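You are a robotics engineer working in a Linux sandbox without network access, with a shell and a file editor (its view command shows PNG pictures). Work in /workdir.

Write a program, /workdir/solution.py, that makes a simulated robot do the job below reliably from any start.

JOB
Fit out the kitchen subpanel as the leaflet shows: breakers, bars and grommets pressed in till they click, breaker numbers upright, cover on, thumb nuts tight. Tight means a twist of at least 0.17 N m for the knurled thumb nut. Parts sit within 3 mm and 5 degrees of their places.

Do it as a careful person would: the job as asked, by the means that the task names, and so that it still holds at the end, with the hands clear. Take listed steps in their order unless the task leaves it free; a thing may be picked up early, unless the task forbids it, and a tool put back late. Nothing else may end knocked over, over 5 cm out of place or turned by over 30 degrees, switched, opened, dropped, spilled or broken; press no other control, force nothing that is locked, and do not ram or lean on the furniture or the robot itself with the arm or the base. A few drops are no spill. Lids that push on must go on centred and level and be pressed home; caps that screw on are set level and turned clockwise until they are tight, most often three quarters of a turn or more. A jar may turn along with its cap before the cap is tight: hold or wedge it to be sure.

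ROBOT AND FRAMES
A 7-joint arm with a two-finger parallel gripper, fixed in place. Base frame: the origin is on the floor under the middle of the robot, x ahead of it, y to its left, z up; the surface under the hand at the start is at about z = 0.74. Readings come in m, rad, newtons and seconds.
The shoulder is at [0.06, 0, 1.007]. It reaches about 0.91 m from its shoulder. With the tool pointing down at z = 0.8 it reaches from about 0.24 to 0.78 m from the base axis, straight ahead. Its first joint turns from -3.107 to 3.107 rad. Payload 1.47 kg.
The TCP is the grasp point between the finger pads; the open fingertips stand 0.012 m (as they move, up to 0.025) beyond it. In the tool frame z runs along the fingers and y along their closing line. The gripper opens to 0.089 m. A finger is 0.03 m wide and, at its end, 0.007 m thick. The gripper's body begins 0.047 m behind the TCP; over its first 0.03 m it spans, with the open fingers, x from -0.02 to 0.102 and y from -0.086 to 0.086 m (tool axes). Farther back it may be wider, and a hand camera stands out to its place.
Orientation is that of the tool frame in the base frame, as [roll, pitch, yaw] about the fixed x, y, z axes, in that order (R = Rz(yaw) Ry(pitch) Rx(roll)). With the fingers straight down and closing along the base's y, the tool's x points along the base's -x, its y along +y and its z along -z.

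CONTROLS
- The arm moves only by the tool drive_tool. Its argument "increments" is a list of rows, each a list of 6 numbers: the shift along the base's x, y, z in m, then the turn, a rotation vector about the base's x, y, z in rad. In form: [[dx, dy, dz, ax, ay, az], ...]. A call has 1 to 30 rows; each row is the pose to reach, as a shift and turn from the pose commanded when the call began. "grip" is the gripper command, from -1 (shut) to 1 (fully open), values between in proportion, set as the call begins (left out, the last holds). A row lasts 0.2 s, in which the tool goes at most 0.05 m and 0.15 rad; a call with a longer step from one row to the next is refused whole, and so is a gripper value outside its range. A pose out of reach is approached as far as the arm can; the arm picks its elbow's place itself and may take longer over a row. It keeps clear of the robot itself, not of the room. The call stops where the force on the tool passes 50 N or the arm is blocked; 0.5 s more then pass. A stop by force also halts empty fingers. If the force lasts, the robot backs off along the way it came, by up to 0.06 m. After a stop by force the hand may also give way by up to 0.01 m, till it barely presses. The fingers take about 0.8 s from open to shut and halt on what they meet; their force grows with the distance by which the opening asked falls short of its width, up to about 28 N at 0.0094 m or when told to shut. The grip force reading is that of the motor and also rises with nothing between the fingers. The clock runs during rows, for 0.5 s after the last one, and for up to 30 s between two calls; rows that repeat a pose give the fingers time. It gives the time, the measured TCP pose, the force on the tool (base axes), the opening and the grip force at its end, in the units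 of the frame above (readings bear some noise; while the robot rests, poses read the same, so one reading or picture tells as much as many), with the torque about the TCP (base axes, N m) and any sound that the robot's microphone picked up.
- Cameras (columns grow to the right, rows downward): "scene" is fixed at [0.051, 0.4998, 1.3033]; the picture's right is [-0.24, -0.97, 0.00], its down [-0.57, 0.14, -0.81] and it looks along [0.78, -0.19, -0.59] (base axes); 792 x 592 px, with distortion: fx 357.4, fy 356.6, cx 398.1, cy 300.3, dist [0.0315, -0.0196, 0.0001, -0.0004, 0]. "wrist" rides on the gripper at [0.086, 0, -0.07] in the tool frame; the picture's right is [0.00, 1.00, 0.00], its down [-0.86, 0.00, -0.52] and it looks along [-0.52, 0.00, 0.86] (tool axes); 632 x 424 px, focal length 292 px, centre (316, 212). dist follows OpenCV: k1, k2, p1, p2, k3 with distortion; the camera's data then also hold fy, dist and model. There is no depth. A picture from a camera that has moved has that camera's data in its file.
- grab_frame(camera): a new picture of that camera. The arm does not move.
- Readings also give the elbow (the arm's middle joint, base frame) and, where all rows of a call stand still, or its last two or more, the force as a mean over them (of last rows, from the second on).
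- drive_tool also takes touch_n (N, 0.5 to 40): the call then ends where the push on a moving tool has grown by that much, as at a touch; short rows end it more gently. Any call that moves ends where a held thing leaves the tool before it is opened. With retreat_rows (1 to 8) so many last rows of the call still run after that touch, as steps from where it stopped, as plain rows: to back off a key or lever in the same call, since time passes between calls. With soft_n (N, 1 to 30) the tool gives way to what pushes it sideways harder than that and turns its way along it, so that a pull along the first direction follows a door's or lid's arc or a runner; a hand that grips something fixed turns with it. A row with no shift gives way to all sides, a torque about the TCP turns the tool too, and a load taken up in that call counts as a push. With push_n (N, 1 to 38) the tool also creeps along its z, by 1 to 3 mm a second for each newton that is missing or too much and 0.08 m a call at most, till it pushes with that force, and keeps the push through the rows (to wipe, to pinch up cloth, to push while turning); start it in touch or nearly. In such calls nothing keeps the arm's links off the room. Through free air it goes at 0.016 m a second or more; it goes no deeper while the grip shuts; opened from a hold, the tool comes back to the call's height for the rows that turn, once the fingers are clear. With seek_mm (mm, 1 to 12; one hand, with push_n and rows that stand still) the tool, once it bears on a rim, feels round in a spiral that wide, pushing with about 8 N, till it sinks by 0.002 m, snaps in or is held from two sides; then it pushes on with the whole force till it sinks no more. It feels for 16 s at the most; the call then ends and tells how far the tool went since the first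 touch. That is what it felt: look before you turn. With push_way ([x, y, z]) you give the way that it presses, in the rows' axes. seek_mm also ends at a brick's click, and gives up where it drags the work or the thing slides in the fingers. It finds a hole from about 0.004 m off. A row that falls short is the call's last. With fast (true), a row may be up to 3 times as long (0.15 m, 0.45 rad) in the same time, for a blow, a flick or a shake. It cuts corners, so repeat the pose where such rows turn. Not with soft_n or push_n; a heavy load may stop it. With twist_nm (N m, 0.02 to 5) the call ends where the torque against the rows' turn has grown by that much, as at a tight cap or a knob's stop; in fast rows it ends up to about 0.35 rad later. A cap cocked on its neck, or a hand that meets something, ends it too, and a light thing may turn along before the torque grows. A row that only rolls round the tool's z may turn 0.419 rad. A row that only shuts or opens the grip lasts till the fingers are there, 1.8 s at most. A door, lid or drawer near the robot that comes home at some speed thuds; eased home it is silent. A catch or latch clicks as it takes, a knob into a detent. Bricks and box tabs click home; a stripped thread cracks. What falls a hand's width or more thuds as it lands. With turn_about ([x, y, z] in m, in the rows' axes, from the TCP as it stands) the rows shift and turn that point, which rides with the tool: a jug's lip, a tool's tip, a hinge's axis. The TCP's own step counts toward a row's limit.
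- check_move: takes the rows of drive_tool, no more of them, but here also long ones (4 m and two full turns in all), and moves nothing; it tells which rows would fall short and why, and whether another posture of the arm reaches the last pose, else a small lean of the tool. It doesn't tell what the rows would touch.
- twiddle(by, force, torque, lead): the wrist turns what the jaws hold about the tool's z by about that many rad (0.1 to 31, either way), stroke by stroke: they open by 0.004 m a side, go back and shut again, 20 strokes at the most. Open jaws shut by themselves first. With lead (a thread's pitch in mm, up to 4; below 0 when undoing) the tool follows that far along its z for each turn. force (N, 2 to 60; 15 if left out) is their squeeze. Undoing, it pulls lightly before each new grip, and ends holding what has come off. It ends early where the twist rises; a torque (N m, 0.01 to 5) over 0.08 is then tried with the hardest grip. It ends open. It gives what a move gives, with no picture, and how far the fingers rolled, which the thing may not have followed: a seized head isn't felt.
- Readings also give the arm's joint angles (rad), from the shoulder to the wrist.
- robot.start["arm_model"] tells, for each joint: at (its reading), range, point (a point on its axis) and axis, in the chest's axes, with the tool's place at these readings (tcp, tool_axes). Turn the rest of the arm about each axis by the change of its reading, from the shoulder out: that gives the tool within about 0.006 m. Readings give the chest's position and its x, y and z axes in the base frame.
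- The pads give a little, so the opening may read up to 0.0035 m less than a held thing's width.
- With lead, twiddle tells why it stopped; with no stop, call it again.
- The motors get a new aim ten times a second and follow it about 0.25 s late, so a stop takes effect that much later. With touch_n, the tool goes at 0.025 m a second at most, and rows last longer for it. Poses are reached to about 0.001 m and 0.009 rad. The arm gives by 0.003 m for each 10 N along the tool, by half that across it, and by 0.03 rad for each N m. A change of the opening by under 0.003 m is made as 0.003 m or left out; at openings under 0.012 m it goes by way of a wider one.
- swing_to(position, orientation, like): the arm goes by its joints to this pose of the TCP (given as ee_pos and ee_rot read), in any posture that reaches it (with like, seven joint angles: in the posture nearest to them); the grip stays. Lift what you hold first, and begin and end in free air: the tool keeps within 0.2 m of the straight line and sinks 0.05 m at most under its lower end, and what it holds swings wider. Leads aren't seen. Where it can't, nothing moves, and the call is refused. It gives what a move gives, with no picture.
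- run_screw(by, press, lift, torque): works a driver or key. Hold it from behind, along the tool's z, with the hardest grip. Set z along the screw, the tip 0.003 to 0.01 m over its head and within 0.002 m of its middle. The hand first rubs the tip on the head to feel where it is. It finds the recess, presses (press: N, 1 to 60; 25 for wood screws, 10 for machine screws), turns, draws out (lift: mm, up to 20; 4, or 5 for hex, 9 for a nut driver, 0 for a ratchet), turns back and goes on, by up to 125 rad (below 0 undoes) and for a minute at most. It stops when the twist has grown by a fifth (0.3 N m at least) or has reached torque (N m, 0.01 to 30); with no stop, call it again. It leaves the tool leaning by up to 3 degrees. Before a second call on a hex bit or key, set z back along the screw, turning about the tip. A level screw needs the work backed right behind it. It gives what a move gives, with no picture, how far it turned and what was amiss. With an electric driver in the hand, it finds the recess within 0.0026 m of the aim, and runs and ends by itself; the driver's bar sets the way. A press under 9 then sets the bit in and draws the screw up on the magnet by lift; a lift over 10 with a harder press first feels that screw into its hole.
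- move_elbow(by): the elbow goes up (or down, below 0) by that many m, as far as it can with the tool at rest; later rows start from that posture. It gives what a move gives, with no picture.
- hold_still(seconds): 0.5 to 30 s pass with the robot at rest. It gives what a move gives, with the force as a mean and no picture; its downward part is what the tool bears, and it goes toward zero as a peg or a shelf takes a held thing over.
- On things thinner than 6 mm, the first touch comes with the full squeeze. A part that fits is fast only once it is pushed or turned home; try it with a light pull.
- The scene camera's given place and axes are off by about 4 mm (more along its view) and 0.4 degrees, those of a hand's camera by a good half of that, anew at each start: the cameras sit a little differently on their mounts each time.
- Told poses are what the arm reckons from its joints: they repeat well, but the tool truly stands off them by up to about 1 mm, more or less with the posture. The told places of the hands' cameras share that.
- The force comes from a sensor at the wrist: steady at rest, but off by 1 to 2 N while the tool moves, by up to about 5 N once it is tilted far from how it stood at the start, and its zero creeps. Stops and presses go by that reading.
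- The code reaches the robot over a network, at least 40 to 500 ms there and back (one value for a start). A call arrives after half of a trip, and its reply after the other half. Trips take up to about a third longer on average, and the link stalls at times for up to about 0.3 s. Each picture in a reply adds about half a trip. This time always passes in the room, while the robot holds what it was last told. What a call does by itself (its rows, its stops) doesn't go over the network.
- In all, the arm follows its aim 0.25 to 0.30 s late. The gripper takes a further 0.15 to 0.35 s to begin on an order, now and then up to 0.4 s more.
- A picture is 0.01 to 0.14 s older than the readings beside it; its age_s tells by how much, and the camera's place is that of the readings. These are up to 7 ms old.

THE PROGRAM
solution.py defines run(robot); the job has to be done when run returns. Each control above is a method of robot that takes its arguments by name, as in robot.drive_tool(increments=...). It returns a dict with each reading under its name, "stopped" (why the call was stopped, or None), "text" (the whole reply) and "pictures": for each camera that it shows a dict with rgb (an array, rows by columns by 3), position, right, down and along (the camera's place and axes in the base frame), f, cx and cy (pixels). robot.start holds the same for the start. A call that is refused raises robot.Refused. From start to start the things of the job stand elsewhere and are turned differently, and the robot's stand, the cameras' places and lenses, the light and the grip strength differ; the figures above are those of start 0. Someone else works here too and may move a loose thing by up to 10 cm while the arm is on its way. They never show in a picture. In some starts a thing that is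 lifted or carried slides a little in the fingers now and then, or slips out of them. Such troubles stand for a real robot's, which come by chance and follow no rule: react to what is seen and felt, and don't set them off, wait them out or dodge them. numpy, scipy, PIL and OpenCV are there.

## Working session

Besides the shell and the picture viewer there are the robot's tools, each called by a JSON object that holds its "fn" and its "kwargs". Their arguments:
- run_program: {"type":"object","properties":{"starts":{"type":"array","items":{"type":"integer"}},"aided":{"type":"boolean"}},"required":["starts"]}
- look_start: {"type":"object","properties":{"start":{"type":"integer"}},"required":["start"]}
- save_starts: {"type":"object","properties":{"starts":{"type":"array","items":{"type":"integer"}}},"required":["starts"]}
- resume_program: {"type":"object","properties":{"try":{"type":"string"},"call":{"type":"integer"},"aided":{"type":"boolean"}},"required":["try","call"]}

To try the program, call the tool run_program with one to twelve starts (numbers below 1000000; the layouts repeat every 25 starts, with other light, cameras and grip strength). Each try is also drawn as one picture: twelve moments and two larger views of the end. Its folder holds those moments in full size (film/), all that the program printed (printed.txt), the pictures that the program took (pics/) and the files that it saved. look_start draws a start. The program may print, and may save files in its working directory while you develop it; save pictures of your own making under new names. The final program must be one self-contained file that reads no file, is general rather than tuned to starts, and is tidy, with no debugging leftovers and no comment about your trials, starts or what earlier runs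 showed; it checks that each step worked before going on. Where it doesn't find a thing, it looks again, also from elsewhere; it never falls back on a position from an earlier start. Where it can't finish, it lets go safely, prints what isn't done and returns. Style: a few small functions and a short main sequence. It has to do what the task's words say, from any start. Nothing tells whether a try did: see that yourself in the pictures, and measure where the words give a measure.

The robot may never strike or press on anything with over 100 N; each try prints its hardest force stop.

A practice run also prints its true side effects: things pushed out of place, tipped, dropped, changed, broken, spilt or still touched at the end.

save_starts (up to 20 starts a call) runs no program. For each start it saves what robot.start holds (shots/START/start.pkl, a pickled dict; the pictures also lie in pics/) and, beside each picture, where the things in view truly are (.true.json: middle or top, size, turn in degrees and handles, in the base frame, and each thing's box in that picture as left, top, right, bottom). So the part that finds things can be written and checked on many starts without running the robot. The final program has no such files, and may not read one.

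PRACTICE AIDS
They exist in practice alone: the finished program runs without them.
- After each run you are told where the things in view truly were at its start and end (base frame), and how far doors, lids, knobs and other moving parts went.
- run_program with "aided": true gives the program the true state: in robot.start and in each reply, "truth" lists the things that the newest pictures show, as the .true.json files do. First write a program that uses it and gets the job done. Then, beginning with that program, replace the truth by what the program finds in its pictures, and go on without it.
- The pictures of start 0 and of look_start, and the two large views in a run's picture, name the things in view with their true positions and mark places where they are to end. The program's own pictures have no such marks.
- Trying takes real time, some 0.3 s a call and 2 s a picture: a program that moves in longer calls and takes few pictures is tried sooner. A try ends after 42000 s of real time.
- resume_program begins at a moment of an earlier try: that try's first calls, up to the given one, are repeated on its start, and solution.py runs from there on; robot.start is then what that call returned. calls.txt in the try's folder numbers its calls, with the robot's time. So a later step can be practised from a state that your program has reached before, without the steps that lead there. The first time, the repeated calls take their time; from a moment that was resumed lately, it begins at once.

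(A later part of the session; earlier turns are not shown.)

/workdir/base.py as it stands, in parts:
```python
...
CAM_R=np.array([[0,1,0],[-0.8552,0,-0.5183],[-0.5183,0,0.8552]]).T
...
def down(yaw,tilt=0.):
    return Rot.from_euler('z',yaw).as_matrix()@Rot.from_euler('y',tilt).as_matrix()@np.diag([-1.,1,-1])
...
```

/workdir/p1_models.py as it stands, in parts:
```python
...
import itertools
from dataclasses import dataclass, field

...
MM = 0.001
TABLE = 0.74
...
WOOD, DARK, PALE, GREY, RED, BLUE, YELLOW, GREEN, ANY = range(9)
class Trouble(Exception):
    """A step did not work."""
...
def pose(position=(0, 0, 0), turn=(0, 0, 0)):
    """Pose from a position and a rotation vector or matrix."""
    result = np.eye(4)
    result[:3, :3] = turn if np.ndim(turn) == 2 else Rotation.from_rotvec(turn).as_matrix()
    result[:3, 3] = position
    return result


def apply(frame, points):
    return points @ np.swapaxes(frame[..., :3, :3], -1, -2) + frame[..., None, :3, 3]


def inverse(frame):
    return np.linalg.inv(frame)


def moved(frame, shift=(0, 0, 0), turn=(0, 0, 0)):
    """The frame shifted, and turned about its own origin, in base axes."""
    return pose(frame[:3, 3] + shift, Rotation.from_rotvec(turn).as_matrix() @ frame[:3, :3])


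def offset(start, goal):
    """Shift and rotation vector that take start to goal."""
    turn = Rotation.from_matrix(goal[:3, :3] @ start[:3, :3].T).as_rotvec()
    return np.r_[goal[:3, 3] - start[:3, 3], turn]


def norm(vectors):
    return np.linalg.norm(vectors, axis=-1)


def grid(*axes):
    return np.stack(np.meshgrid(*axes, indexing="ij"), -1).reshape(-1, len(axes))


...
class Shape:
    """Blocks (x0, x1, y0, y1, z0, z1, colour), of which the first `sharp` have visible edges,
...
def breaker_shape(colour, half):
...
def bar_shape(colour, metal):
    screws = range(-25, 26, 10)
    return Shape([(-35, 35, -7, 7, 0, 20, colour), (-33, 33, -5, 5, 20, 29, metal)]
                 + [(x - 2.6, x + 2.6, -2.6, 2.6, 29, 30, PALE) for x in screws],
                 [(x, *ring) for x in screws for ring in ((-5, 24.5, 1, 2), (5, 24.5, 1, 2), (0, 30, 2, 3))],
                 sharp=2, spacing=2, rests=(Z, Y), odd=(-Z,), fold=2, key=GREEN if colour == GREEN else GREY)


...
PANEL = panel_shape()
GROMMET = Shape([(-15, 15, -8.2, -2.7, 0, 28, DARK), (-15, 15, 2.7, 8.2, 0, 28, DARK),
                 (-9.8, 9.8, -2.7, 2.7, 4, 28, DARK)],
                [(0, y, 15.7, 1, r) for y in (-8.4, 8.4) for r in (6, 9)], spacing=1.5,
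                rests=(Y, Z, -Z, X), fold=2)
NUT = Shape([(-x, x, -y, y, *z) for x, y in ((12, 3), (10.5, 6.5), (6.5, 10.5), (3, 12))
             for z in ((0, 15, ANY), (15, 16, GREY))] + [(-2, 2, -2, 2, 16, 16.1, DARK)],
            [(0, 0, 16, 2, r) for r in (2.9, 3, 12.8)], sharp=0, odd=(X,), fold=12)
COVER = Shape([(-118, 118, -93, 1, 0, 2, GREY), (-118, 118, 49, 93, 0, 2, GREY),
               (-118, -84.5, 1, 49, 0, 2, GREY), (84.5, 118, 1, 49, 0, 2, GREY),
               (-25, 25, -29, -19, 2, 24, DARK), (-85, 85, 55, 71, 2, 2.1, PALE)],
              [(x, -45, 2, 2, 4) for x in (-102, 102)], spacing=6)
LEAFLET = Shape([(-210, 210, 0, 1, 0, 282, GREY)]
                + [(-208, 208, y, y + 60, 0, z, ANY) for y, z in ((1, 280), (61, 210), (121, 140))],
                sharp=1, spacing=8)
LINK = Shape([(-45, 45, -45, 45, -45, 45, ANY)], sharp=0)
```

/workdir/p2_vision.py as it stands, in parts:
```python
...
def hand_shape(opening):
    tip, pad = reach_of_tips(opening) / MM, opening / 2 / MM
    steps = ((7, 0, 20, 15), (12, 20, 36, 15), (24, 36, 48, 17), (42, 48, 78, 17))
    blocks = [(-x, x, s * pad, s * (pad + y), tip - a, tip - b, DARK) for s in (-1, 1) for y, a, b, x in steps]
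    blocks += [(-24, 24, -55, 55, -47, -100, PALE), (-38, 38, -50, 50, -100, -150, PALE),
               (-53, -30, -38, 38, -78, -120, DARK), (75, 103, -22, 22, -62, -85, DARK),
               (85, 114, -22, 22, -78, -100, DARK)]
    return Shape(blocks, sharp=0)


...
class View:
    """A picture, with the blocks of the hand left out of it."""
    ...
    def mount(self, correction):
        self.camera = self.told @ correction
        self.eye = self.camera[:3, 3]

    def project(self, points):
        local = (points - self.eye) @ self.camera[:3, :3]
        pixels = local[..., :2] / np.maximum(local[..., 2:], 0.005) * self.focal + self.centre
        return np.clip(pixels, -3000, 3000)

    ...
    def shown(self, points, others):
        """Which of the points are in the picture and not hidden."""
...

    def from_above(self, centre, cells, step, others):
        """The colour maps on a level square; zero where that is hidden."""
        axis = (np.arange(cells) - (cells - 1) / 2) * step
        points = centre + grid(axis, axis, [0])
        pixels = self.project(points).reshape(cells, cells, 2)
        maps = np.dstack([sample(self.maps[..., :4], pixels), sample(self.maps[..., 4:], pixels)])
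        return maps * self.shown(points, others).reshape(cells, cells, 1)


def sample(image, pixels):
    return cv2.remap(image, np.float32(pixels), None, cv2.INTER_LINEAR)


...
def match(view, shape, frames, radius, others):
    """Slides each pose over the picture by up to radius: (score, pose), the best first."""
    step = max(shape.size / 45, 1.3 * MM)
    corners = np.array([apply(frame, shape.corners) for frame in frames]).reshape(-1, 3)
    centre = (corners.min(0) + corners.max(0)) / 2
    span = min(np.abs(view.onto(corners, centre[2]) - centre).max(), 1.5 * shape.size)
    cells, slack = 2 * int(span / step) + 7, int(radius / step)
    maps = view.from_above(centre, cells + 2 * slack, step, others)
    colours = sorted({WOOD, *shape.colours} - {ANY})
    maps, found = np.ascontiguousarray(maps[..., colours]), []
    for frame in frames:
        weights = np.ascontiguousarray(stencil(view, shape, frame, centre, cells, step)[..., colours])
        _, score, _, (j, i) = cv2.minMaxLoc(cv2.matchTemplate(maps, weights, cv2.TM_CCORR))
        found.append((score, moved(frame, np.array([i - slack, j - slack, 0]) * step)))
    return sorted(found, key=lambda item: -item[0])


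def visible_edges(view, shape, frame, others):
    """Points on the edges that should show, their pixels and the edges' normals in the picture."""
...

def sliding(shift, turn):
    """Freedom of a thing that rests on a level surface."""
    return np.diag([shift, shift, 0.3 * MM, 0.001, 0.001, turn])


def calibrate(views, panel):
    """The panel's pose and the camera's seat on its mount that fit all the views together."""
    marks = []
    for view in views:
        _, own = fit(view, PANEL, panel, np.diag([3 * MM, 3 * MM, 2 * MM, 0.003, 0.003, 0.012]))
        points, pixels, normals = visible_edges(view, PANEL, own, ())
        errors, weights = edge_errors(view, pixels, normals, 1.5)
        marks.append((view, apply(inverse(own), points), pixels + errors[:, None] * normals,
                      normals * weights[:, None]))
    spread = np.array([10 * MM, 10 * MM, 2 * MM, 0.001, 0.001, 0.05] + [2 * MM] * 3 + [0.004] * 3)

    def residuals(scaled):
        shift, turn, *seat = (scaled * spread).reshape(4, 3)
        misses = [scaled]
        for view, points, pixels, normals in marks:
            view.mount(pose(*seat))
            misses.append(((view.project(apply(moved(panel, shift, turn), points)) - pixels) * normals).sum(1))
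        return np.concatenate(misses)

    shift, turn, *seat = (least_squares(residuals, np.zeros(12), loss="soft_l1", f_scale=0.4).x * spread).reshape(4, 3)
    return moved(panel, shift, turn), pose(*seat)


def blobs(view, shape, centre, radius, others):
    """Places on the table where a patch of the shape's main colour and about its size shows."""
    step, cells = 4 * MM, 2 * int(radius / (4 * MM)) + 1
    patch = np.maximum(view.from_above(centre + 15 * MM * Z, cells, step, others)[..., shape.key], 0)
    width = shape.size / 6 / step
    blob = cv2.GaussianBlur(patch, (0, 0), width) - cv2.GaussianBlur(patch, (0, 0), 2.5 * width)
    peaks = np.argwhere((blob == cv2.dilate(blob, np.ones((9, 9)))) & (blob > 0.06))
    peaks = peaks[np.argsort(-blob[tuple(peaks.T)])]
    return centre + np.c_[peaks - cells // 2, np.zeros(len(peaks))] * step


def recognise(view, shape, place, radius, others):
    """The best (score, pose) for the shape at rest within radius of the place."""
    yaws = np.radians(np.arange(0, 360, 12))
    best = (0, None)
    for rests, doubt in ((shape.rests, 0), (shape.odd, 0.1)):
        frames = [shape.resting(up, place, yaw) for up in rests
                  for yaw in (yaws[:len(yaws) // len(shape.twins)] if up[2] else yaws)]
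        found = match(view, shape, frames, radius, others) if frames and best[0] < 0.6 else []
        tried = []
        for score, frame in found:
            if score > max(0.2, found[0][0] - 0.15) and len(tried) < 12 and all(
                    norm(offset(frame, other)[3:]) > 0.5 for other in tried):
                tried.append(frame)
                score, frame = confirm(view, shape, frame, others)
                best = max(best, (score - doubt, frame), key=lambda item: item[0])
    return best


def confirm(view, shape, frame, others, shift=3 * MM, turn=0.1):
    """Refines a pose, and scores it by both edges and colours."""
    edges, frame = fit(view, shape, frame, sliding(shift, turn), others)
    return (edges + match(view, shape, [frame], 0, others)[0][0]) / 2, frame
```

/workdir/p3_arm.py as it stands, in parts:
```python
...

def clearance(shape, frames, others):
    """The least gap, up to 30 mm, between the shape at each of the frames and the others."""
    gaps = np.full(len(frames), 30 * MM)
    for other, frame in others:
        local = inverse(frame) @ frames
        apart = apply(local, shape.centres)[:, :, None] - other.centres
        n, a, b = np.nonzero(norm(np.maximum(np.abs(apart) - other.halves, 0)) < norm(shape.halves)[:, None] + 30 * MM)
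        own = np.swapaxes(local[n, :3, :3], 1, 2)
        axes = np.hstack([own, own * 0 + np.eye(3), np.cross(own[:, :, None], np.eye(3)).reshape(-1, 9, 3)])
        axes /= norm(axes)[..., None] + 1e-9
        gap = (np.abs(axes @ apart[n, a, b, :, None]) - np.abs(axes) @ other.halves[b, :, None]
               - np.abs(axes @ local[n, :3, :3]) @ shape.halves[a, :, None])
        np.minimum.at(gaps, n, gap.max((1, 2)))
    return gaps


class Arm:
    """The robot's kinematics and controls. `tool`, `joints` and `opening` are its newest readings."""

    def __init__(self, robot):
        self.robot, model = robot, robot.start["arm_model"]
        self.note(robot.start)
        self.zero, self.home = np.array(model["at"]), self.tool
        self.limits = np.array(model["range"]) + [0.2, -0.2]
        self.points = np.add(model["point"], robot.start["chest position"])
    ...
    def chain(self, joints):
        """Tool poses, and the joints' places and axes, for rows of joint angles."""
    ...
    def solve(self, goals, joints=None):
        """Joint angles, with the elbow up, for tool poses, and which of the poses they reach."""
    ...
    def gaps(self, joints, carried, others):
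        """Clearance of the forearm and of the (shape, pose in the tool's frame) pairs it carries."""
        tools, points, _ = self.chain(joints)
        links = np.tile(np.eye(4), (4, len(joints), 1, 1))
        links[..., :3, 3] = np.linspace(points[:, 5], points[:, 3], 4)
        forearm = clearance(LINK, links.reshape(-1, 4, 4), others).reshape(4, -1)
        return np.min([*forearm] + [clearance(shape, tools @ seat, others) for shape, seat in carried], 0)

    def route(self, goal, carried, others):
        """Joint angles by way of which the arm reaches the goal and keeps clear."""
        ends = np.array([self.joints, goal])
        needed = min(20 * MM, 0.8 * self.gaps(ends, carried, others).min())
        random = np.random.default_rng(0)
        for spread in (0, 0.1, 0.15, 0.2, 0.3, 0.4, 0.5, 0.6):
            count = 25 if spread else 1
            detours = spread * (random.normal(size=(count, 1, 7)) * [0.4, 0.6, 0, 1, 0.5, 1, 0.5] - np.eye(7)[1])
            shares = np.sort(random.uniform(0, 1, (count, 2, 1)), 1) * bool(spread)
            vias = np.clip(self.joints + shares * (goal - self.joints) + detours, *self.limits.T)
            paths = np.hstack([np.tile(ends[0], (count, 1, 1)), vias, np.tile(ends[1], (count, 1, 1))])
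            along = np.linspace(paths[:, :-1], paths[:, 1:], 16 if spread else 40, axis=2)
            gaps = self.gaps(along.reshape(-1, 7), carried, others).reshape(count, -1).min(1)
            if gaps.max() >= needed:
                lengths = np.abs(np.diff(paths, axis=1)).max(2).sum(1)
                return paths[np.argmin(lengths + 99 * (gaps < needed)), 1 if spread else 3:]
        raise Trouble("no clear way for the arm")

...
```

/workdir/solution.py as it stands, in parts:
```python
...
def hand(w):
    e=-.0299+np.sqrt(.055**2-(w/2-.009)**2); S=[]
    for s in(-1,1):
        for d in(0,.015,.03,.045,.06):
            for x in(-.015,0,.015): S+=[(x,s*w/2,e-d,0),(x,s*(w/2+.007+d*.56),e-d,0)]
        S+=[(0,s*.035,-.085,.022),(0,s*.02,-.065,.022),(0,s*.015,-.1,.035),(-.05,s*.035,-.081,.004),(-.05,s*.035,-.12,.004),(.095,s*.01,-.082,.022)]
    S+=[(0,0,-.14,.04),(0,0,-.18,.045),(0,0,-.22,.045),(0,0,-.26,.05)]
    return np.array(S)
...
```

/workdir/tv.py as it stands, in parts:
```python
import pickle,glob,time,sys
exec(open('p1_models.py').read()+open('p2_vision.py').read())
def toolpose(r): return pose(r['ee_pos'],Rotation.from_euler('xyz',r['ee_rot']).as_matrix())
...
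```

View /workdir/v/a.png

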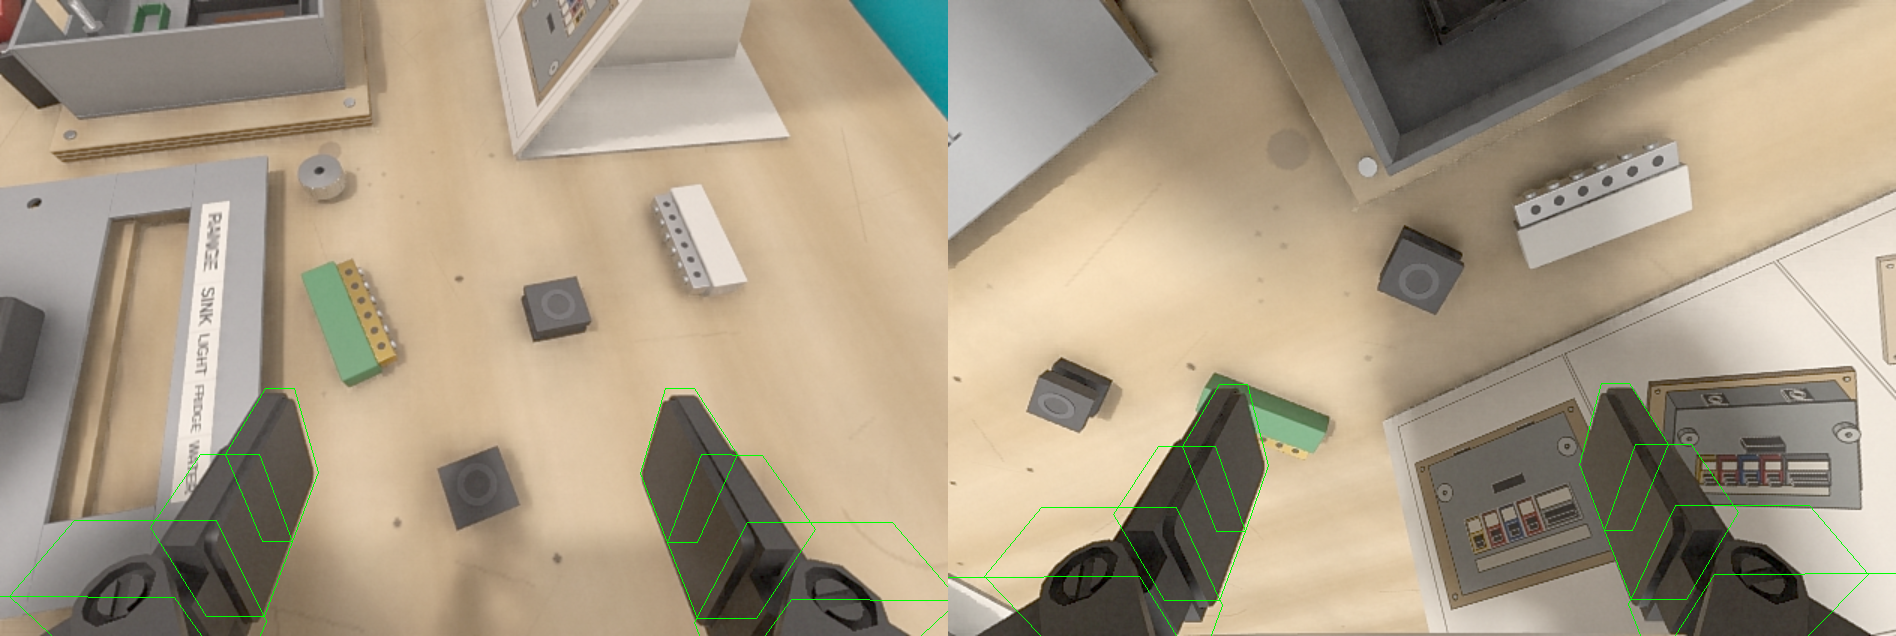

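```bash
cd /workdir && python3 - <<'E'
s=open('p3_arm.py').read()
a=s.index("def clearance"); b=s.index("class Arm")
s=s[:a]+'''def clearance(shape, frames, others):
    """The gap, up to 30 mm, between each of the others and the shape at each of the frames."""
    gaps = np.full((len(others), len(frames)), 30 * MM)
    for row, (other, frame) in zip(gaps, others):
        local = inverse(frame) @ frames
        apart = apply(local, shape.centres)[:, :, None] - other.centres
        outside = norm(np.maximum(np.abs(apart) - other.halves, 0))
        n, a, b = np.nonzero(outside < norm(shape.halves)[:, None] + 30 * MM)
        own = np.swapaxes(local[n, :3, :3], 1, 2)
        crossed = np.cross(own[:, :, None], np.eye(3) + 1e-6).reshape(-1, 9, 3)
        axes = np.hstack([own, own * 0 + np.eye(3), crossed / norm(crossed)[..., None]])
        gap = (np.abs(axes @ apart[n, a, b, :, None]) - np.abs(axes) @ other.halves[b, :, None]
               - np.abs(axes @ local[n, :3, :3]) @ shape.halves[a, :, None])
        np.minimum.at(row, n, gap.max((1, 2)))
    return gaps


'''+s[b:]
s=s.replace("others).reshape(4, -1)\n        return np.min([*forearm] + [clearance(shape, tools @ seat, others) for shape, seat in carried], 0)",
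"others).reshape(len(others), 4, -1).min(1)\n        return np.min([forearm] + [clearance(shape, tools @ seat, others) for shape, seat in carried], 0)")
s=s.replace("needed = min(20 * MM, 0.8 * self.gaps(ends, carried, others).min())","needed = np.minimum(20 * MM, self.gaps(ends, carried, others).min(1, keepdims=True) - 3 * MM)")
s=s.replace('''            gaps = self.gaps(along.reshape(-1, 7), carried, others).reshape(count, -1).min(1)
            if gaps.max() >= needed:
''','''            gaps = self.gaps(along.reshape(-1, 7), carried, others)
            clear = (gaps >= needed).all(0).reshape(count, -1).all(1)
            if clear.any():
''').replace("99 * (gaps < needed)","99 * ~clear")
open('p3_arm.py','w').write(s)

s=open('p2_vision.py').read()
s=s.replace("(85, 114, -22, 22, -78, -100, DARK)]","(85, 114, -22, 22, -78, -100, DARK), (-45, 45, -45, 45, -150, -290, PALE)]")
s+='''

def glimpse_panel(view):
    """(score, rough pose) of the panel, known from afar by its six copper strips."""
    def detail(image):
        return np.float32(image) - cv2.GaussianBlur(np.float32(image), (0, 0), 4)

    step = 3 * MM
    points = grid(np.arange(-100, 300) * step, np.arange(-266, 266) * step, [TABLE + 22 * MM]).reshape(400, -1, 3)
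    red, _, blue = cv2.split(sample(view.rgb, view.project(points)))
    warmth = np.clip(detail((red - blue) / (red + blue + 20)), -0.12, 0.12)
    found = []
    for yaw in np.radians(np.arange(-90, 90, 3)):
        x, y, _ = apply(pose(turn=-Z * yaw), grid(*[np.arange(-35, 36) * 3] * 2, [0])).T.reshape(3, 71, 71)
        strips = detail((abs(x % 28 - 14) < 6) & (abs(x) < 84) & (abs(y) < 25))
        _, score, _, (j, i) = cv2.minMaxLoc(cv2.matchTemplate(warmth, strips, cv2.TM_CCORR))
        frame = pose(points[i + 35, j + 35], Z * yaw)
        if frame[:2, 1] @ frame[:2, 3] < 0:
            frame = moved(frame, turn=Z * np.pi)
        found.append((score / (strips ** 2).sum(), frame @ pose(np.array([0, -25, -22]) * MM)))
    return best_of(found)
'''
s=s.replace("def sliding(",'''def best_of(found):
    return max(found, key=lambda item: item[0], default=(0, None))


def sliding(''')
s=s.replace("best = max(best, (score - doubt, frame), key=lambda item: item[0])","best = best_of([best, (score - doubt, frame)])")
open('p2_vision.py','w').write(s)

s=open('p1_models.py').read()
s=s.replace("from dataclasses import dataclass, field","from dataclasses import dataclass")
s=s.replace('''LINK = Shape([(-45, 45, -45, 45, -45, 45, ANY)], sharp=0)
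''','''LINK = Shape([(-45, 45, -45, 45, -45, 45, ANY)], sharp=0)
SCENE_CAMERA = Shape([(-50, 50, -50, 50, -40, 300, ANY)], sharp=0)

# Zones to keep out of, in the panel's frame: the kits on either side, the room that the leaflet
# may take till it has been seen, and the layer in which loose things lie.
NEIGHBOURS = Shape([(470, 1200, -140, 140, 0, 45, ANY), (615, 1200, -140, 170, 0, 200, ANY),
                    (555, 1200, 165, 450, 0, 285, ANY), (-555, -1200, 40, 450, 0, 130, ANY)], sharp=0)
BEHIND_PANEL = Shape([(-300, 300, 140, 450, 0, 180, ANY), (-300, 300, 200, 450, 180, 280, ANY)], sharp=0)
LOW_LAYER = Shape([(-2000, 2000, -2000, 2000, -500, 58, ANY)], sharp=0)


@dataclass(eq=False)
class Part:
    """`seat` is its place in the panel. To fit it, the fingers close across its y, `width` apart,
    with their tips at `tips`. To move it about they take one of the blocks `handles`."""
    name: str
    shape: Shape
    seat: tuple
    tips: tuple
    width: float
    handles: list
    entry: float
    frame: np.ndarray = None
    fitted: bool = False

    def __post_init__(self):
        self.seat, self.tips = pose(np.array(self.seat) * MM), np.array(self.tips) * MM
        self.width, self.entry = self.width * MM, self.entry * MM
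        self.handles = np.reshape(self.handles, (-1, 3, 2)).transpose(0, 2, 1) * MM

    @property
    def middle(self):
        return apply(self.frame, self.shape.middle[None])[0]


def parts_in_order():
    """What the leaflet shows, step by step. The panel's x is to the right, its y to the back."""
    breakers = [Part(f"{name} breaker", breaker_shape(colour, half), (x, 25, 22), (0, 0, 41), 45,
                     [(-half, half, -37.5, 37.5, 0, 38), (-half, half, -22.5, 7.5, 0, 53)], 8)
                for name, colour, half, x in (("grey", GREY, 26, -56), ("left red", RED, 12, -14), ("blue", BLUE, 12, 14),
                                              ("right red", RED, 12, 42), ("yellow", YELLOW, 12, 70))]
    bars = [Part(f"{name} bar", bar_shape(colour, metal), (x, -50, 15), (0, 0, 12), 14,
                 [(-35, 35, -7, 7, 0, 20), (-33, 33, -5, 5, 0, 30)], 7)
            for name, colour, metal, x in (("white", PALE, GREY, -48), ("green", GREEN, YELLOW, 48))]
    sides = (("left", -1), ("right", 1))
    grommets = [Part(f"{name} grommet", GROMMET, (55 * s, -88.5, 34), (0, 0, 12), 16.4,
                     [(-15, 15, -8.2, 8.2, 0, 28)], 28) for name, s in sides]
    cover = Part("cover", COVER, (0, 0, 62), (0, -24, 6), 10, [], 22)
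    nuts = [Part(f"{name} nut", NUT, (102 * s, -45, 64), (0, 0, 4), 25, [(-12.5, 12.5, -12.5, 12.5, 0, 16)], 13)
            for name, s in sides]
    return breakers + bars + grommets + [cover] + nuts
''')
open('p1_models.py','w').write(s)
E
cat > p4_bench.py <<'E'


# ---------------------------------------------------------------- knowing where things are

CAMERA = pose((0.086, 0, -0.07), Rotation.from_euler("zy", (np.pi / 2, -0.545)).as_matrix())
SURVEY = ((-0.3, -0.02), (-0.33, 0.2), (0.3, -0.02), (0.33, 0.2))
SEEN, SURE = 0.5, 0.66


def pointing_down(heading, tilt):
    """Tool axes with the camera facing the heading; a tilt of 0.545 makes it look straight down."""
    return pose(turn=Z * heading) @ pose(turn=Y * (np.pi + tilt))


class Bench:
    """The arm, what is known of the things round it, and the part in its hand."""

    def __init__(self, robot):
        self.robot, self.arm, self.parts = robot, Arm(robot), parts_in_order()
        self.panel = self.leaflet = self.held = self.grip = None
        self.mount = np.eye(4)

    def things(self, but=None):
        """(shape, pose) of all that has been seen."""
        known = [(PANEL, self.panel), (LEAFLET, self.leaflet)]
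        known += [(part.shape, part.frame) for part in self.parts if part not in (but, self.held)]
        return [(shape, frame) for shape, frame in known if frame is not None]

    def obstacles(self, but=None):
        zones = [NEIGHBOURS] + [BEHIND_PANEL] * (self.leaflet is None)
        camera = pose(self.robot.start["pictures"]["scene"]["position"])
        return self.things(but) + [(zone, self.panel) for zone in zones] + [(SCENE_CAMERA, camera)]

    def carried(self):
        """(shape, pose in the tool's frame) of the hand and of what it holds."""
        load = [(self.held.shape, inverse(self.grip))] if self.held else []
        return [(hand_shape(self.arm.opening), np.eye(4))] + load

    def travel(self, joints):
        for via in self.arm.route(joints, self.carried(), self.obstacles() + [(LOW_LAYER, self.panel)]):
            self.arm.swing(via)

    def on_table(self, x, y, z=0.0):
        return apply(self.panel, np.array([[x, y, z]]))[0]

    def under(self, point):
        return np.r_[point[:2], self.panel[2, 3]]

    def snap(self):
        picture = self.robot.grab_frame(camera="wrist")["pictures"]["wrist"]
        return View(picture, self.mount, (hand_shape(self.arm.opening), self.arm.tool))

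    def look(self, point, distance, tilt=0.545, heading=None):
        """A picture of the point, from as near to the wanted side as the arm gets."""
        front = np.arctan2(self.panel[1, 0], self.panel[0, 0])
        options = grid(np.arange(16) * np.pi / 8, [-0.25, 0, 0.25, 0.545, 0.8, 1.05], distance * np.array([1, 1.25]))
        tools = np.array([pointing_down(front + yaw, lean) for yaw, lean, _ in options])
        cameras = tools @ CAMERA
        tools[:, :3, 3] = point - options[:, 2:] * cameras[:, :3, 2] - cameras[:, :3, 3]
        joints, good = self.arm.solve(tools)
        good &= self.arm.gaps(joints, self.carried(), self.obstacles() + [(LOW_LAYER, self.panel)]).min(0) > 18 * MM
        if not good.any():
            raise Trouble("no place to look from")
        cost = np.abs(joints - self.arm.joints).max(1) + 5 * np.abs(options[:, 1] - tilt) + 4 * options[:, 2] / distance
        if heading is not None:
            cost += 10 * np.abs(np.sin((options[:, 0] - heading) / 2))
        self.travel(joints[np.argmin(cost + 99 * ~good)])
        return self.snap()

    def find_panel(self):
        """Finds the panel from afar, makes sure of it from above and gives that view."""
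        views = [View(picture, self.mount) for picture in self.robot.start["pictures"].values()]
        guesses = [glimpse_panel(view) for view in views]
        for azimuth in (0, 0.8, -0.8, 0):
            guesses.sort(key=lambda item: item[0])
            self.panel = guesses.pop()[1]
            view = self.look(self.on_table(0, 0.02), 0.37, heading=-np.pi / 2)
            frames = [moved(self.panel, turn=Z * yaw) for yaw in np.radians(np.arange(-9, 10, 3))]
            score, panel = best_of(confirm(view, PANEL, frame, (), 5 * MM, 0.03)
                                   for _, frame in match(view, PANEL, frames, 0.06, ())[:3])
            if score > SEEN:
                self.panel = panel
                return view
            other = self.look(np.array([0.5 * np.cos(azimuth), 0.5 * np.sin(azimuth), TABLE]), 0.45)
            guesses += [glimpse_panel(view), glimpse_panel(other)]
        raise Trouble("the panel was not found")

    def find_leaflet(self, view):
        frames = [self.panel @ pose(0.19 * Y, Z * yaw) @ pose(turn=-0.35 * X) for yaw in np.radians(np.arange(-16, 17, 2))]
        score, frame = best_of(confirm(view, LEAFLET, frame, self.things(), 6 * MM, 0.02)
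                               for _, frame in match(view, LEAFLET, frames, 0.1, self.things())[:3])
        self.leaflet = frame if score > 0.3 else None

    def survey(self, views=()):
        return [*views] + [self.look(self.on_table(*place), 0.37) for place in SURVEY]

    def get_bearings(self):
        """Finds the panel, the leaflet and the parts, and how the camera sits on the hand."""
        views = [self.find_panel()]
        self.find_leaflet(views[0])
        views += [self.look(self.on_table(0, 0, 0.03), 0.22, 0, heading) for heading in (np.pi, 0)]
        views = self.survey(views)
        self.panel, self.mount = calibrate(views, self.panel)
        for view in views:
            view.mount(self.mount)
        for part in sorted(self.parts, key=lambda part: (part.shape.key == GREY, -part.shape.size)):
            self.search(part, views[:1] + views[3:])

    def search(self, part, views):
        """Looks for the part in the views, among what no other thing accounts for."""
        others, shape = self.things(part), part.shape
        lift = 12 * MM * Z * (shape is COVER)
        seeds = [(strength, place, view) for view in views
                 for strength, place in blobs(view, shape, self.panel, others)]
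        found = []
        for _, place, view in sorted(seeds, key=lambda seed: -seed[0])[:10]:
            found.append(recognise(view, shape, place + lift, 0.4 * shape.size, others))
            if found[-1][0] > SURE:
                break
        score, frame = best_of(found)
        part.frame = frame if score > SEEN else None
        return part.frame is not None
E
python3 - <<'E'
s=open('/workdir/p2_vision.py').read()
a=s.index("def blobs"); b=s.index("def recognise")
s=s[:a]+'''def blobs(view, shape, panel, others):
    """(strength, place) of the patches round the panel that have about the shape's colour and size."""
    step = 4 * MM
    points = apply(panel, grid(np.arange(-0.55, 0.47, step), np.arange(-0.19, 0.45, step), [15 * MM]))
    points = points.reshape(255, -1, 3)
    patch = np.maximum(view.colours(points, others)[..., shape.key], 0)
    width = min(shape.size / 6, 0.03) / step
    blob = cv2.GaussianBlur(patch, (0, 0), width) - cv2.GaussianBlur(patch, (0, 0), 2.5 * width)
    peaks = (blob == cv2.dilate(blob, np.ones((9, 9)))) & (blob > 0.04)
    return zip(blob[peaks], points[peaks] - 15 * MM * Z)


'''+s[b:]
a=s.index("    def from_above"); b=s.index("def sample")
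s=s[:a]+'''    def colours(self, points, others):
        """The colour maps at a grid of points; zero where those are hidden."""
        pixels = self.project(points)
        maps = np.dstack([sample(self.maps[..., :4], pixels), sample(self.maps[..., 4:], pixels)])
        return maps * self.shown(points.reshape(-1, 3), others).reshape(*points.shape[:2], 1)


'''+s[b:]
s=s.replace('''    maps = view.from_above(centre, cells + 2 * slack, step, others)
''','''    axis = np.arange(-(cells // 2) - slack, cells // 2 + slack + 1) * step
    maps = view.colours(centre + grid(axis, axis, [0]).reshape(len(axis), -1, 3), others)
''')
s=s.replace('''        points, pixels, normals = visible_edges(view, PANEL, own, ())
''','''        points, pixels, normals = visible_edges(view, PANEL, own, ())
        if len(points) < 100:
            continue
''')
open('/workdir/p2_vision.py','w').write(s)
E
cat > dev.py <<'E'


# ---- DEV ONLY
import pickle, time as _time
KN={'stopped','text','clock','ee_pos','ee_rot','force','moment','width','finger_force','joint angles','elbow',"joints allow a turn about the tool's z of",'chest position','chest axes','truth','pictures','taken'}
LOG=[]; LINES=[]
def dlog(*a):
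    LINES.append(' '.join(str(x) for x in a))
class Spy:
    def __init__(s,r): s.r=r; s.start=r.start; s.Refused=r.Refused; s.n=0; s.last=r.start
    def __getattr__(s,name):
        def call(**k):
            s.n+=1
            a={x:(np.round(np.array(y[-1])*1e3,1).tolist(),len(y)) if x=='increments' else np.round(y,2).tolist() if x=='like' else y for x,y in k.items() if x not in('orientation','position')}
            try: R=getattr(s.r,name)(**k)
            except s.Refused as e: dlog(s.n,name,a,'REFUSED',e); raise
            if name=='grab_frame':
                dlog(s.n,'pic'); LOG.append(('pic',s.n,{x:y for x,y in R['pictures'][k['camera']].items() if x!='rgb'},{x:s.last[x] for x in('ee_pos','ee_rot','width')},R.get('truth')))
            else:
                s.last=R; ex=[l for l in R['text'].split('\n') if l.split(':')[0] not in KN and l.strip()]
                dq=round(float(np.abs(np.array(R['joint angles'])-k['like']).max()),2) if 'like' in k else ''
                dlog(s.n,name,a,'t',R['clock'],R['ee_pos'],'F',R['force'],'M',R['moment'],'w',R['width'],R['finger_force'],dq,R['stopped'] or '',ex or '')
            return R
        return call
def _trace(cls,name,show):
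    f=cls[name] if isinstance(cls,dict) else getattr(cls,name)
    def g(*a,**k):
        t=_time.process_time(); r=f(*a,**k); x=show(a,r)
        if x: dlog(f'   [{name} {_time.process_time()-t:.1f}s]',x)
        return r
    cls.__setitem__(name,g) if isinstance(cls,dict) else setattr(cls,name,g)
def _fr(f): return None if f is None else ((f[:3,3]*1e3).round(1).tolist(),Rotation.from_matrix(f[:3,:3]).as_euler('zxy',degrees=True).round(1).tolist())
_trace(Bench,'search',lambda a,r:(a[1].name,_fr(None if a[1].frame is None else inverse(a[0].panel)@a[1].frame)))
_trace(globals(),'calibrate',lambda a,r:(_fr(r[0]),(offset(np.eye(4),r[1])*1e3).round(2).tolist()))
_trace(globals(),'recognise',lambda a,r:f'{r[0]:.2f}' if r[0]>.4 else '')
_trace(Arm,'route',lambda a,r:'detour' if len(r)>1 else '')
def _finish():
    open('log.txt','w').write('\n'.join(LINES)+'\n'); pickle.dump(LOG,open('log.pkl','wb'))
E
cat > x_survey.py <<'E'
def run(robot):
    b=Bench(Spy(robot))
    try:
        b.get_bearings()
        print([p.name for p in b.parts if p.frame is None], b.leaflet is not None)
    finally:
        LOG.append(('state',b.panel,b.mount,b.leaflet,[p.frame for p in b.parts])); _finish()
E
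cat p1_models.py p2_vision.py p3_arm.py p4_bench.py dev.py x_survey.py > solution.py
cat > t4.py <<'E'
import pickle,time
exec(open('solution.py').read())
from base import CAM_R,down
print(np.abs(CAMERA[:3,:3]-CAM_R).max(),np.abs(pointing_down(.3,.2)[:3,:3]-down(.3,.2)).max())
B=pickle.load(open('v/boxes.pkl','rb'))
class Fake:
    class Refused(Exception): pass
    def __init__(s,st): s.start=st
for s in range(25):
    st=pickle.load(open(f'shots/{s}/start.pkl','rb')); b=Bench(Fake(st)); t=time.time()
    g=[glimpse_panel(View(p,b.mount)) for p in st['pictures'].values()]; b.panel=best_of(g)[1]
    o=offset(pose((*B[s][:2],TABLE),Z*B[s][2]),b.panel)
    path=[]
    def swing(q): path.append(q); b.arm.joints=q
    b.arm.swing=swing; b.snap=lambda:None
    b.look(b.on_table(0,.02),.37,heading=-np.pi/2)
    for h in (np.pi,0): b.look(b.on_table(0,0,.03),.22,0,h)
    b.survey()
    T=inverse(b.panel)@b.arm.chain(np.array(path))[0]@CAMERA
    print(s,[round(x[0],3) for x in g],(o*1e3).round()[[0,1,5]],len(path),np.round(np.degrees(np.arccos(-T[:,2,2]))),np.round(T[:,2,3],2),f'{time.time()-t:.1f}s')
E
python3 t4.py
```

```text
0.00011809050451705438 2.220446049250313e-16
0 [np.float32(0.148), np.float32(0.191)] [-0. -1.  0.] 9 [ 0. 31. 31.  0. 15.  4.  5.  0.  0.] [0.37 0.22 0.22 0.37 0.36 0.35 0.35 0.37 0.37] 0.9s
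1 [np.float32(0.087), np.float32(0.133)] [-39.  41.  17.] 9 [ 0. 31. 31.  0. 15. 11.  5.  0.  0.] [0.37 0.22 0.22 0.37 0.36 0.4  0.38 0.37 0.37] 0.8s
2 [np.float32(0.164), np.float32(0.176)] [-0. -1.  0.] 9 [ 0. 31. 31.  0. 15.  4.  3.  0. nan] [0.37 0.22 0.22 0.37 0.36 0.39 0.4  0.37 0.37] 0.8s
3 [np.float32(0.159), np.float32(0.078)] [ -1.   3. -52.] 9 [ 0. 31. 31.  0.  0. 14. 14.  0.  0.] [0.37 0.22 0.22 0.37 0.37 0.49 0.47 0.37 0.46] 0.8s
4 [np.float32(0.159), np.float32(0.173)] [-0. -1.  0.] 9 [ 0. 31. 31. nan 15.  5.  5.  0.  0.] [0.37 0.22 0.22 0.37 0.36 0.34 0.34 0.37 0.37] 0.8s
5 [np.float32(0.153), np.float32(0.153)] [ 0. -1. 17.] 9 [ 0. 31. 31.  0. 15. 11.  5.  0.  0.] [0.37 0.22 0.22 0.37 0.36 0.4  0.38 0.37 0.37] 0.8s
6 [np.float32(0.152), np.float32(0.203)] [ 0. -1. 17.] 9 [ 0. 31. 31.  0.  0.  3.  5.  0. nan] [0.37 0.22 0.22 0.37 0.37 0.4  0.38 0.37 0.46] 0.8s
7 [np.float32(0.173), np.float32(0.045)] [ 0. -1. 17.] 9 [ 0. 31. 31.  0. 15.  5.  1.  0.  0.] [0.37 0.22 0.22 0.37 0.36 0.37 0.38 0.37 0.37] 0.7s
8 [np.float32(0.154), np.float32(0.051)] [ 3. -1.  0.] 9 [ 0. 31. 31.  0.  0. 14. 14.  0.  0.] [0.37 0.22 0.22 0.37 0.37 0.48 0.46 0.37 0.46] 0.8s
9 [np.float32(0.06), np.float32(0.13)] [ 3.  2. 17.] 9 [ 0. 31. 31.  0. 15. 11.  5.  0.  0.] [0.37 0.22 0.22 0.37 0.36 0.4  0.38 0.37 0.37] 0.8s
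10 [np.float32(0.11), np.float32(0.19)] [-0.  2.  0.] 9 [ 0. 31. 31.  0. 15.  5.  1.  0.  0.] [0.37 0.22 0.22 0.37 0.36 0.37 0.38 0.37 0.37] 0.8s
11 [np.float32(0.171), np.float32(0.191)] [ 0. -1. 17.] 9 [ 0. 31. 31.  0. 15.  5.  1.  0.  0.] [0.37 0.22 0.22 0.37 0.36 0.37 0.38 0.37 0.37] 0.8s
12 [np.float32(0.177), np.float32(0.175)] [ 0. -2. 52.] 9 [nan 31. 31. nan 15.  6.  1. nan  0.] [0.37 0.22 0.22 0.37 0.36 0.38 0.38 0.37 0.37] 0.8s
13 [np.float32(0.18), np.float32(0.041)] [  3.   2. -17.] 9 [ 0. 31. 31.  0. 15.  6.  2. nan  0.] [0.37 0.22 0.22 0.37 0.36 0.38 0.38 0.37 0.37] 0.8s
14 [np.float32(0.165), np.float32(0.1)] [ 0. -1. 17.] 9 [ 0. 31. 31.  0.  0. 14. 14.  0.  0.] [0.37 0.22 0.22 0.37 0.37 0.49 0.47 0.37 0.46] 0.8s
15 [np.float32(0.117), np.float32(0.19)] [-0.  2.  0.] 9 [ 0. 31. 31.  0. 15. 11.  6.  0.  0.] [0.37 0.22 0.22 0.37 0.36 0.37 0.37 0.37 0.37] 0.8s
16 [np.float32(0.158), np.float32(0.175)] [ 0. -2. 52.] 9 [nan 31. 31. nan 15.  6.  1. nan nan] [0.37 0.22 0.22 0.37 0.36 0.38 0.38 0.37 0.37] 0.8s
17 [np.float32(0.168), np.float32(0.196)] [ 0. -1. 17.] 9 [nan 31. 31. nan  0. 14. 14. nan nan] [0.37 0.22 0.22 0.37 0.37 0.49 0.47 0.37 0.46] 0.9s
18 [np.float32(0.077), np.float32(0.159)] [ 3.  2. 17.] 9 [ 0. 31. 31.  0. 15.  5.  1.  0.  0.] [0.37 0.22 0.22 0.37 0.36 0.37 0.38 0.37 0.37] 0.8s
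19 [np.float32(0.168), np.float32(0.043)] [ 0. -1. 17.] 9 [nan 31. 31. nan nan 14. 14.  0.  0.] [0.37 0.22 0.22 0.37 0.37 0.49 0.47 0.37 0.46] 0.8s
20 [np.float32(0.094), np.float32(0.182)] [-0.  2.  0.] 9 [nan 31. 31.  0. 15.  4.  5.  0. nan] [0.37 0.22 0.22 0.37 0.36 0.35 0.35 0.37 0.37] 0.8s
21 [np.float32(0.179), np.float32(0.201)] [ 0. -1. 17.] 9 [ 0. 31. 31.  0. 15.  4.  5.  0.  0.] [0.37 0.22 0.22 0.37 0.36 0.34 0.34 0.37 0.37] 0.8s
22 [np.float32(0.149), np.float32(0.109)] [ 3.  2. 17.] 9 [ 0. 31. 31.  0. 15.  6.  6.  0.  0.] [0.37 0.22 0.22 0.37 0.36 0.34 0.34 0.37 0.37] 0.8s
23 [np.float32(0.155), np.float32(0.199)] [-0. -1.  0.] 7 [ 0. 31. 31.  0. 15.  0.  0.] [0.37 0.22 0.22 0.37 0.36 0.37 0.37] 0.8s
24 [np.float32(0.141), np.float32(0.056)] [-0.  2.  0.] 9 [ 0. 31. 31. nan 15. 14. 14.  0. nan] [0.37 0.22 0.22 0.37 0.36 0.44 0.44 0.37 0.37] 0.8s/workdir/t4.py:20: RuntimeWarning: invalid value encountered in arccos
  print(s,[round(x[0],3) for x in g],(o*1e3).round()[[0,1,5]],len(path),np.round(np.degrees(np.arccos(-T[:,2,2]))),np.round(T[:,2,3],2),f'{time.time()-t:.1f}s')
```

```bash
cd /workdir && cat > x_up.py <<'E'
def run(robot):
    b=Bench(Spy(robot)); A=b.arm
    c=np.array(robot.start['pictures']['scene']['position'])
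    b.panel=best_of([glimpse_panel(View(p,b.mount)) for p in robot.start['pictures'].values()])[1]
    for e in ([.42,-.15,1.05],[.55,.1,1.0]):
      e=np.array(e); al=c*[.7,.8,.95]-e; al/=norm(al); T=[]
      for a in np.arange(16)*np.pi/8:
        rt=np.cross(al,Z); rt/=norm(rt); T.append(pose(e,np.c_[rt,np.cross(al,rt),al])@pose(turn=Z*a)@inverse(CAMERA))
      q,ok=A.solve(np.array(T)); ok&=A.gaps(q,b.carried(),b.obstacles()+[(LOW_LAYER,b.panel)]).min(0)>.02
      for i in np.argsort(np.abs(q-A.joints).max(1)):
        if ok[i]:
            try: b.travel(q[i]); b.snap(); break
            except Trouble as t: print(t)
    _finish()
E
cat p1_models.py p2_vision.py p3_arm.py p4_bench.py dev.py x_up.py > solution.py
```

```text
(no output)
```

{"fn": "run_program", "kwargs": {"starts": [4,0]}}

```text
start 4: the program ran to its end; ended at 8 s after 6 calls; force stops 0; side effects: none; picture: runs/009_start4/film.png
truly, at the start (base frame, m): steel panel cover middle [0.535, -0.183, 0.764], turned -90.0 degrees; grey double breaker middle [0.603, 0.342, 0.771], turned 172.0 degrees; red breaker middle [0.464, 0.291, 0.752], turned 86.0 degrees; blue breaker middle [0.759, 0.42, 0.752], turned -6.0 degrees; red breaker middle [0.496, 0.43, 0.752], turned -177.0 degrees; yellow breaker middle [0.519, 0.358, 0.771], turned -93.0 degrees; white neutral bar middle [0.734, -0.343, 0.747], turned -66.0 degrees; green ground bar middle [0.739, -0.221, 0.747], turned 142.0 degrees; cable grommet middle [0.695, -0.118, 0.748], turned 100.0 degrees; cable grommet middle [0.661, -0.206, 0.748], turned 44.0 degrees; knurled thumb nut middle [0.737, 0.027, 0.748], turned 56.0 degrees; knurled thumb nut middle [0.678, 0.336, 0.748], turned -124.0 degrees
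truly, at the end (base frame, m): steel panel cover middle [0.535, -0.183, 0.764], turned -90.0 degrees; grey double breaker middle [0.603, 0.342, 0.771], turned 172.0 degrees; red breaker middle [0.464, 0.291, 0.752], turned 86.0 degrees; blue breaker middle [0.759, 0.42, 0.752], turned -6.0 degrees; red breaker middle [0.496, 0.43, 0.752], turned -177.0 degrees; yellow breaker middle [0.519, 0.358, 0.771], turned -93.0 degrees; white neutral bar middle [0.734, -0.343, 0.747], turned -66.0 degrees; green ground bar middle [0.739, -0.221, 0.747], turned 142.0 degrees; cable grommet middle [0.695, -0.118, 0.748], turned 100.0 degrees; cable grommet middle [0.661, -0.206, 0.748], turned 44.0 degrees; knurled thumb nut middle [0.737, 0.027, 0.748], turned 56.0 degrees; knurled thumb nut middle [0.678, 0.336, 0.748], turned -124.0 degrees
swing refused: it found no way there; nothing moved

start 0: the program ran to its end; ended at 8 s after 6 calls; force stops 0; side effects: none; picture: runs/009_start0/film.png
truly, at the start (base frame, m): steel panel cover middle [0.485, -0.133, 0.764], turned -90.0 degrees; grey double breaker middle [0.689, 0.384, 0.771], turned -6.0 degrees; red breaker middle [0.406, 0.348, 0.752], turned -85.0 degrees; blue breaker middle [0.417, 0.452, 0.752], turned -162.0 degrees; red breaker middle [0.587, 0.517, 0.752], turned -135.0 degrees; yellow breaker middle [0.527, 0.354, 0.752], turned -38.0 degrees; white neutral bar middle [0.684, -0.007, 0.747], turned 167.0 degrees; green ground bar middle [0.76, -0.155, 0.747], turned 50.0 degrees; cable grommet middle [0.668, -0.155, 0.748], turned 61.0 degrees; cable grommet middle [0.612, -0.017, 0.748], turned -110.0 degrees; knurled thumb nut middle [0.776, 0.419, 0.748], turned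 120.0 degrees; knurled thumb nut middle [0.529, 0.438, 0.748], turned 94.0 degrees; chrome bell cover middle [0.45, -0.35, 0.758], turned -90.0 degrees; chrome bell cover middle [0.54, -0.35, 0.758], turned -90.0 degrees; brass bonnet nut middle [0.45, -0.425, 0.747], turned -90.0 degrees; brass bonnet nut middle [0.53, -0.425, 0.747], turned -90.0 degrees
truly, at the end (base frame, m): steel panel cover middle [0.485, -0.133, 0.764], turned -90.0 degrees; grey double breaker middle [0.689, 0.384, 0.771], turned -6.0 degrees; red breaker middle [0.406, 0.348, 0.752], turned -85.0 degrees; blue breaker middle [0.417, 0.452, 0.752], turned -162.0 degrees; red breaker middle [0.587, 0.517, 0.752], turned -135.0 degrees; yellow breaker middle [0.527, 0.354, 0.752], turned -38.0 degrees; white neutral bar middle [0.684, -0.007, 0.747], turned 167.0 degrees; green ground bar middle [0.76, -0.155, 0.747], turned 50.0 degrees; cable grommet middle [0.668, -0.155, 0.748], turned 61.0 degrees; cable grommet middle [0.612, -0.017, 0.748], turned -110.0 degrees; knurled thumb nut middle [0.776, 0.419, 0.748], turned 120.0 degrees; knurled thumb nut middle [0.529, 0.438, 0.748], turned 94.0 degrees; subpanel leaflet middle [0.85, 0.157, 0.873], turned -94.0 degrees
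swing refused: it found no way there; nothing moved
```

```bash
cd /workdir && cat runs/009_start4/log.txt runs/009_start0/log.txt; python3 -c "
import cv2,glob,numpy as np
r=[]
for s in (4,0):
    f=sorted(glob.glob(f'runs/009_start{s}/pics/*wrist.png'))[1:]; print(f)
    r.append(np.hstack([cv2.imread(x) for x in f]))
cv2.imwrite('v/a.png',np.vstack(r))"
```

```text
1 swing_to {'like': [0.23, -0.25, -0.5, 2.3, 0.24, 1.98, -2.12]} t 2.5 [0.2485, 0.0148, 1.0083] F [-0.1, -0.9, -0.1] M [0.11, 0.04, -0.09] w 0.0887 0.1 0.01  
2 swing_to {'like': [-0.89, 0.41, -0.0, 2.38, 1.2, 2.41, -1.7]} REFUSED it found no way there; nothing moved
3 swing_to {'like': [-0.97, -0.02, -0.03, 2.32, 1.08, 2.17, -0.35]} t 5.6 [0.3635, -0.0667, 1.0968] F [0.1, 0.8, -0.3] M [0.06, 0.03, 0.02] w 0.0887 0.1 0.18  
4 pic
5 swing_to {'like': [-0.27, 0.35, -0.02, 2.09, 1.37, 2.1, -0.25]} t 7.5 [0.4691, 0.1392, 1.0651] F [0.1, 0.2, 0.0] M [0.02, 0.06, 0.05] w 0.0887 0.1 0.01  
6 pic
1 swing_to {'like': [-0.55, 0.22, 0.19, 1.63, 0.25, 2.07, 2.09]} t 2.2 [0.4046, -0.0682, 1.0445] F [-0.1, -0.1, -0.1] M [0.03, -0.02, -0.02] w 0.0889 0.0 0.02  
2 swing_to {'like': [-0.32, 0.69, -0.01, 1.23, 0.4, 2.8, 1.46]} REFUSED it found no way there; nothing moved
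3 swing_to {'like': [-0.4, 0.57, -0.0, 1.29, 0.43, 2.69, 1.17]} t 4.8 [0.3886, -0.0578, 1.1038] F [0.0, 0.1, -0.1] M [0.04, -0.01, 0.01] w 0.0889 0.0 0.0  
4 pic
5 swing_to {'like': [-0.04, 0.77, 0.0, 1.06, 0.87, 2.49, 0.84]} t 7.0 [0.4782, 0.1427, 1.0732] F [0.0, 0.4, -0.5] M [0.05, 0.04, 0.03] w 0.0889 0.0 0.03  
6 pic
['runs/009_start4/pics/005_wrist.png', 'runs/009_start4/pics/007_wrist.png']
['runs/009_start0/pics/004_wrist.png', 'runs/009_start0/pics/007_wrist.png']
```

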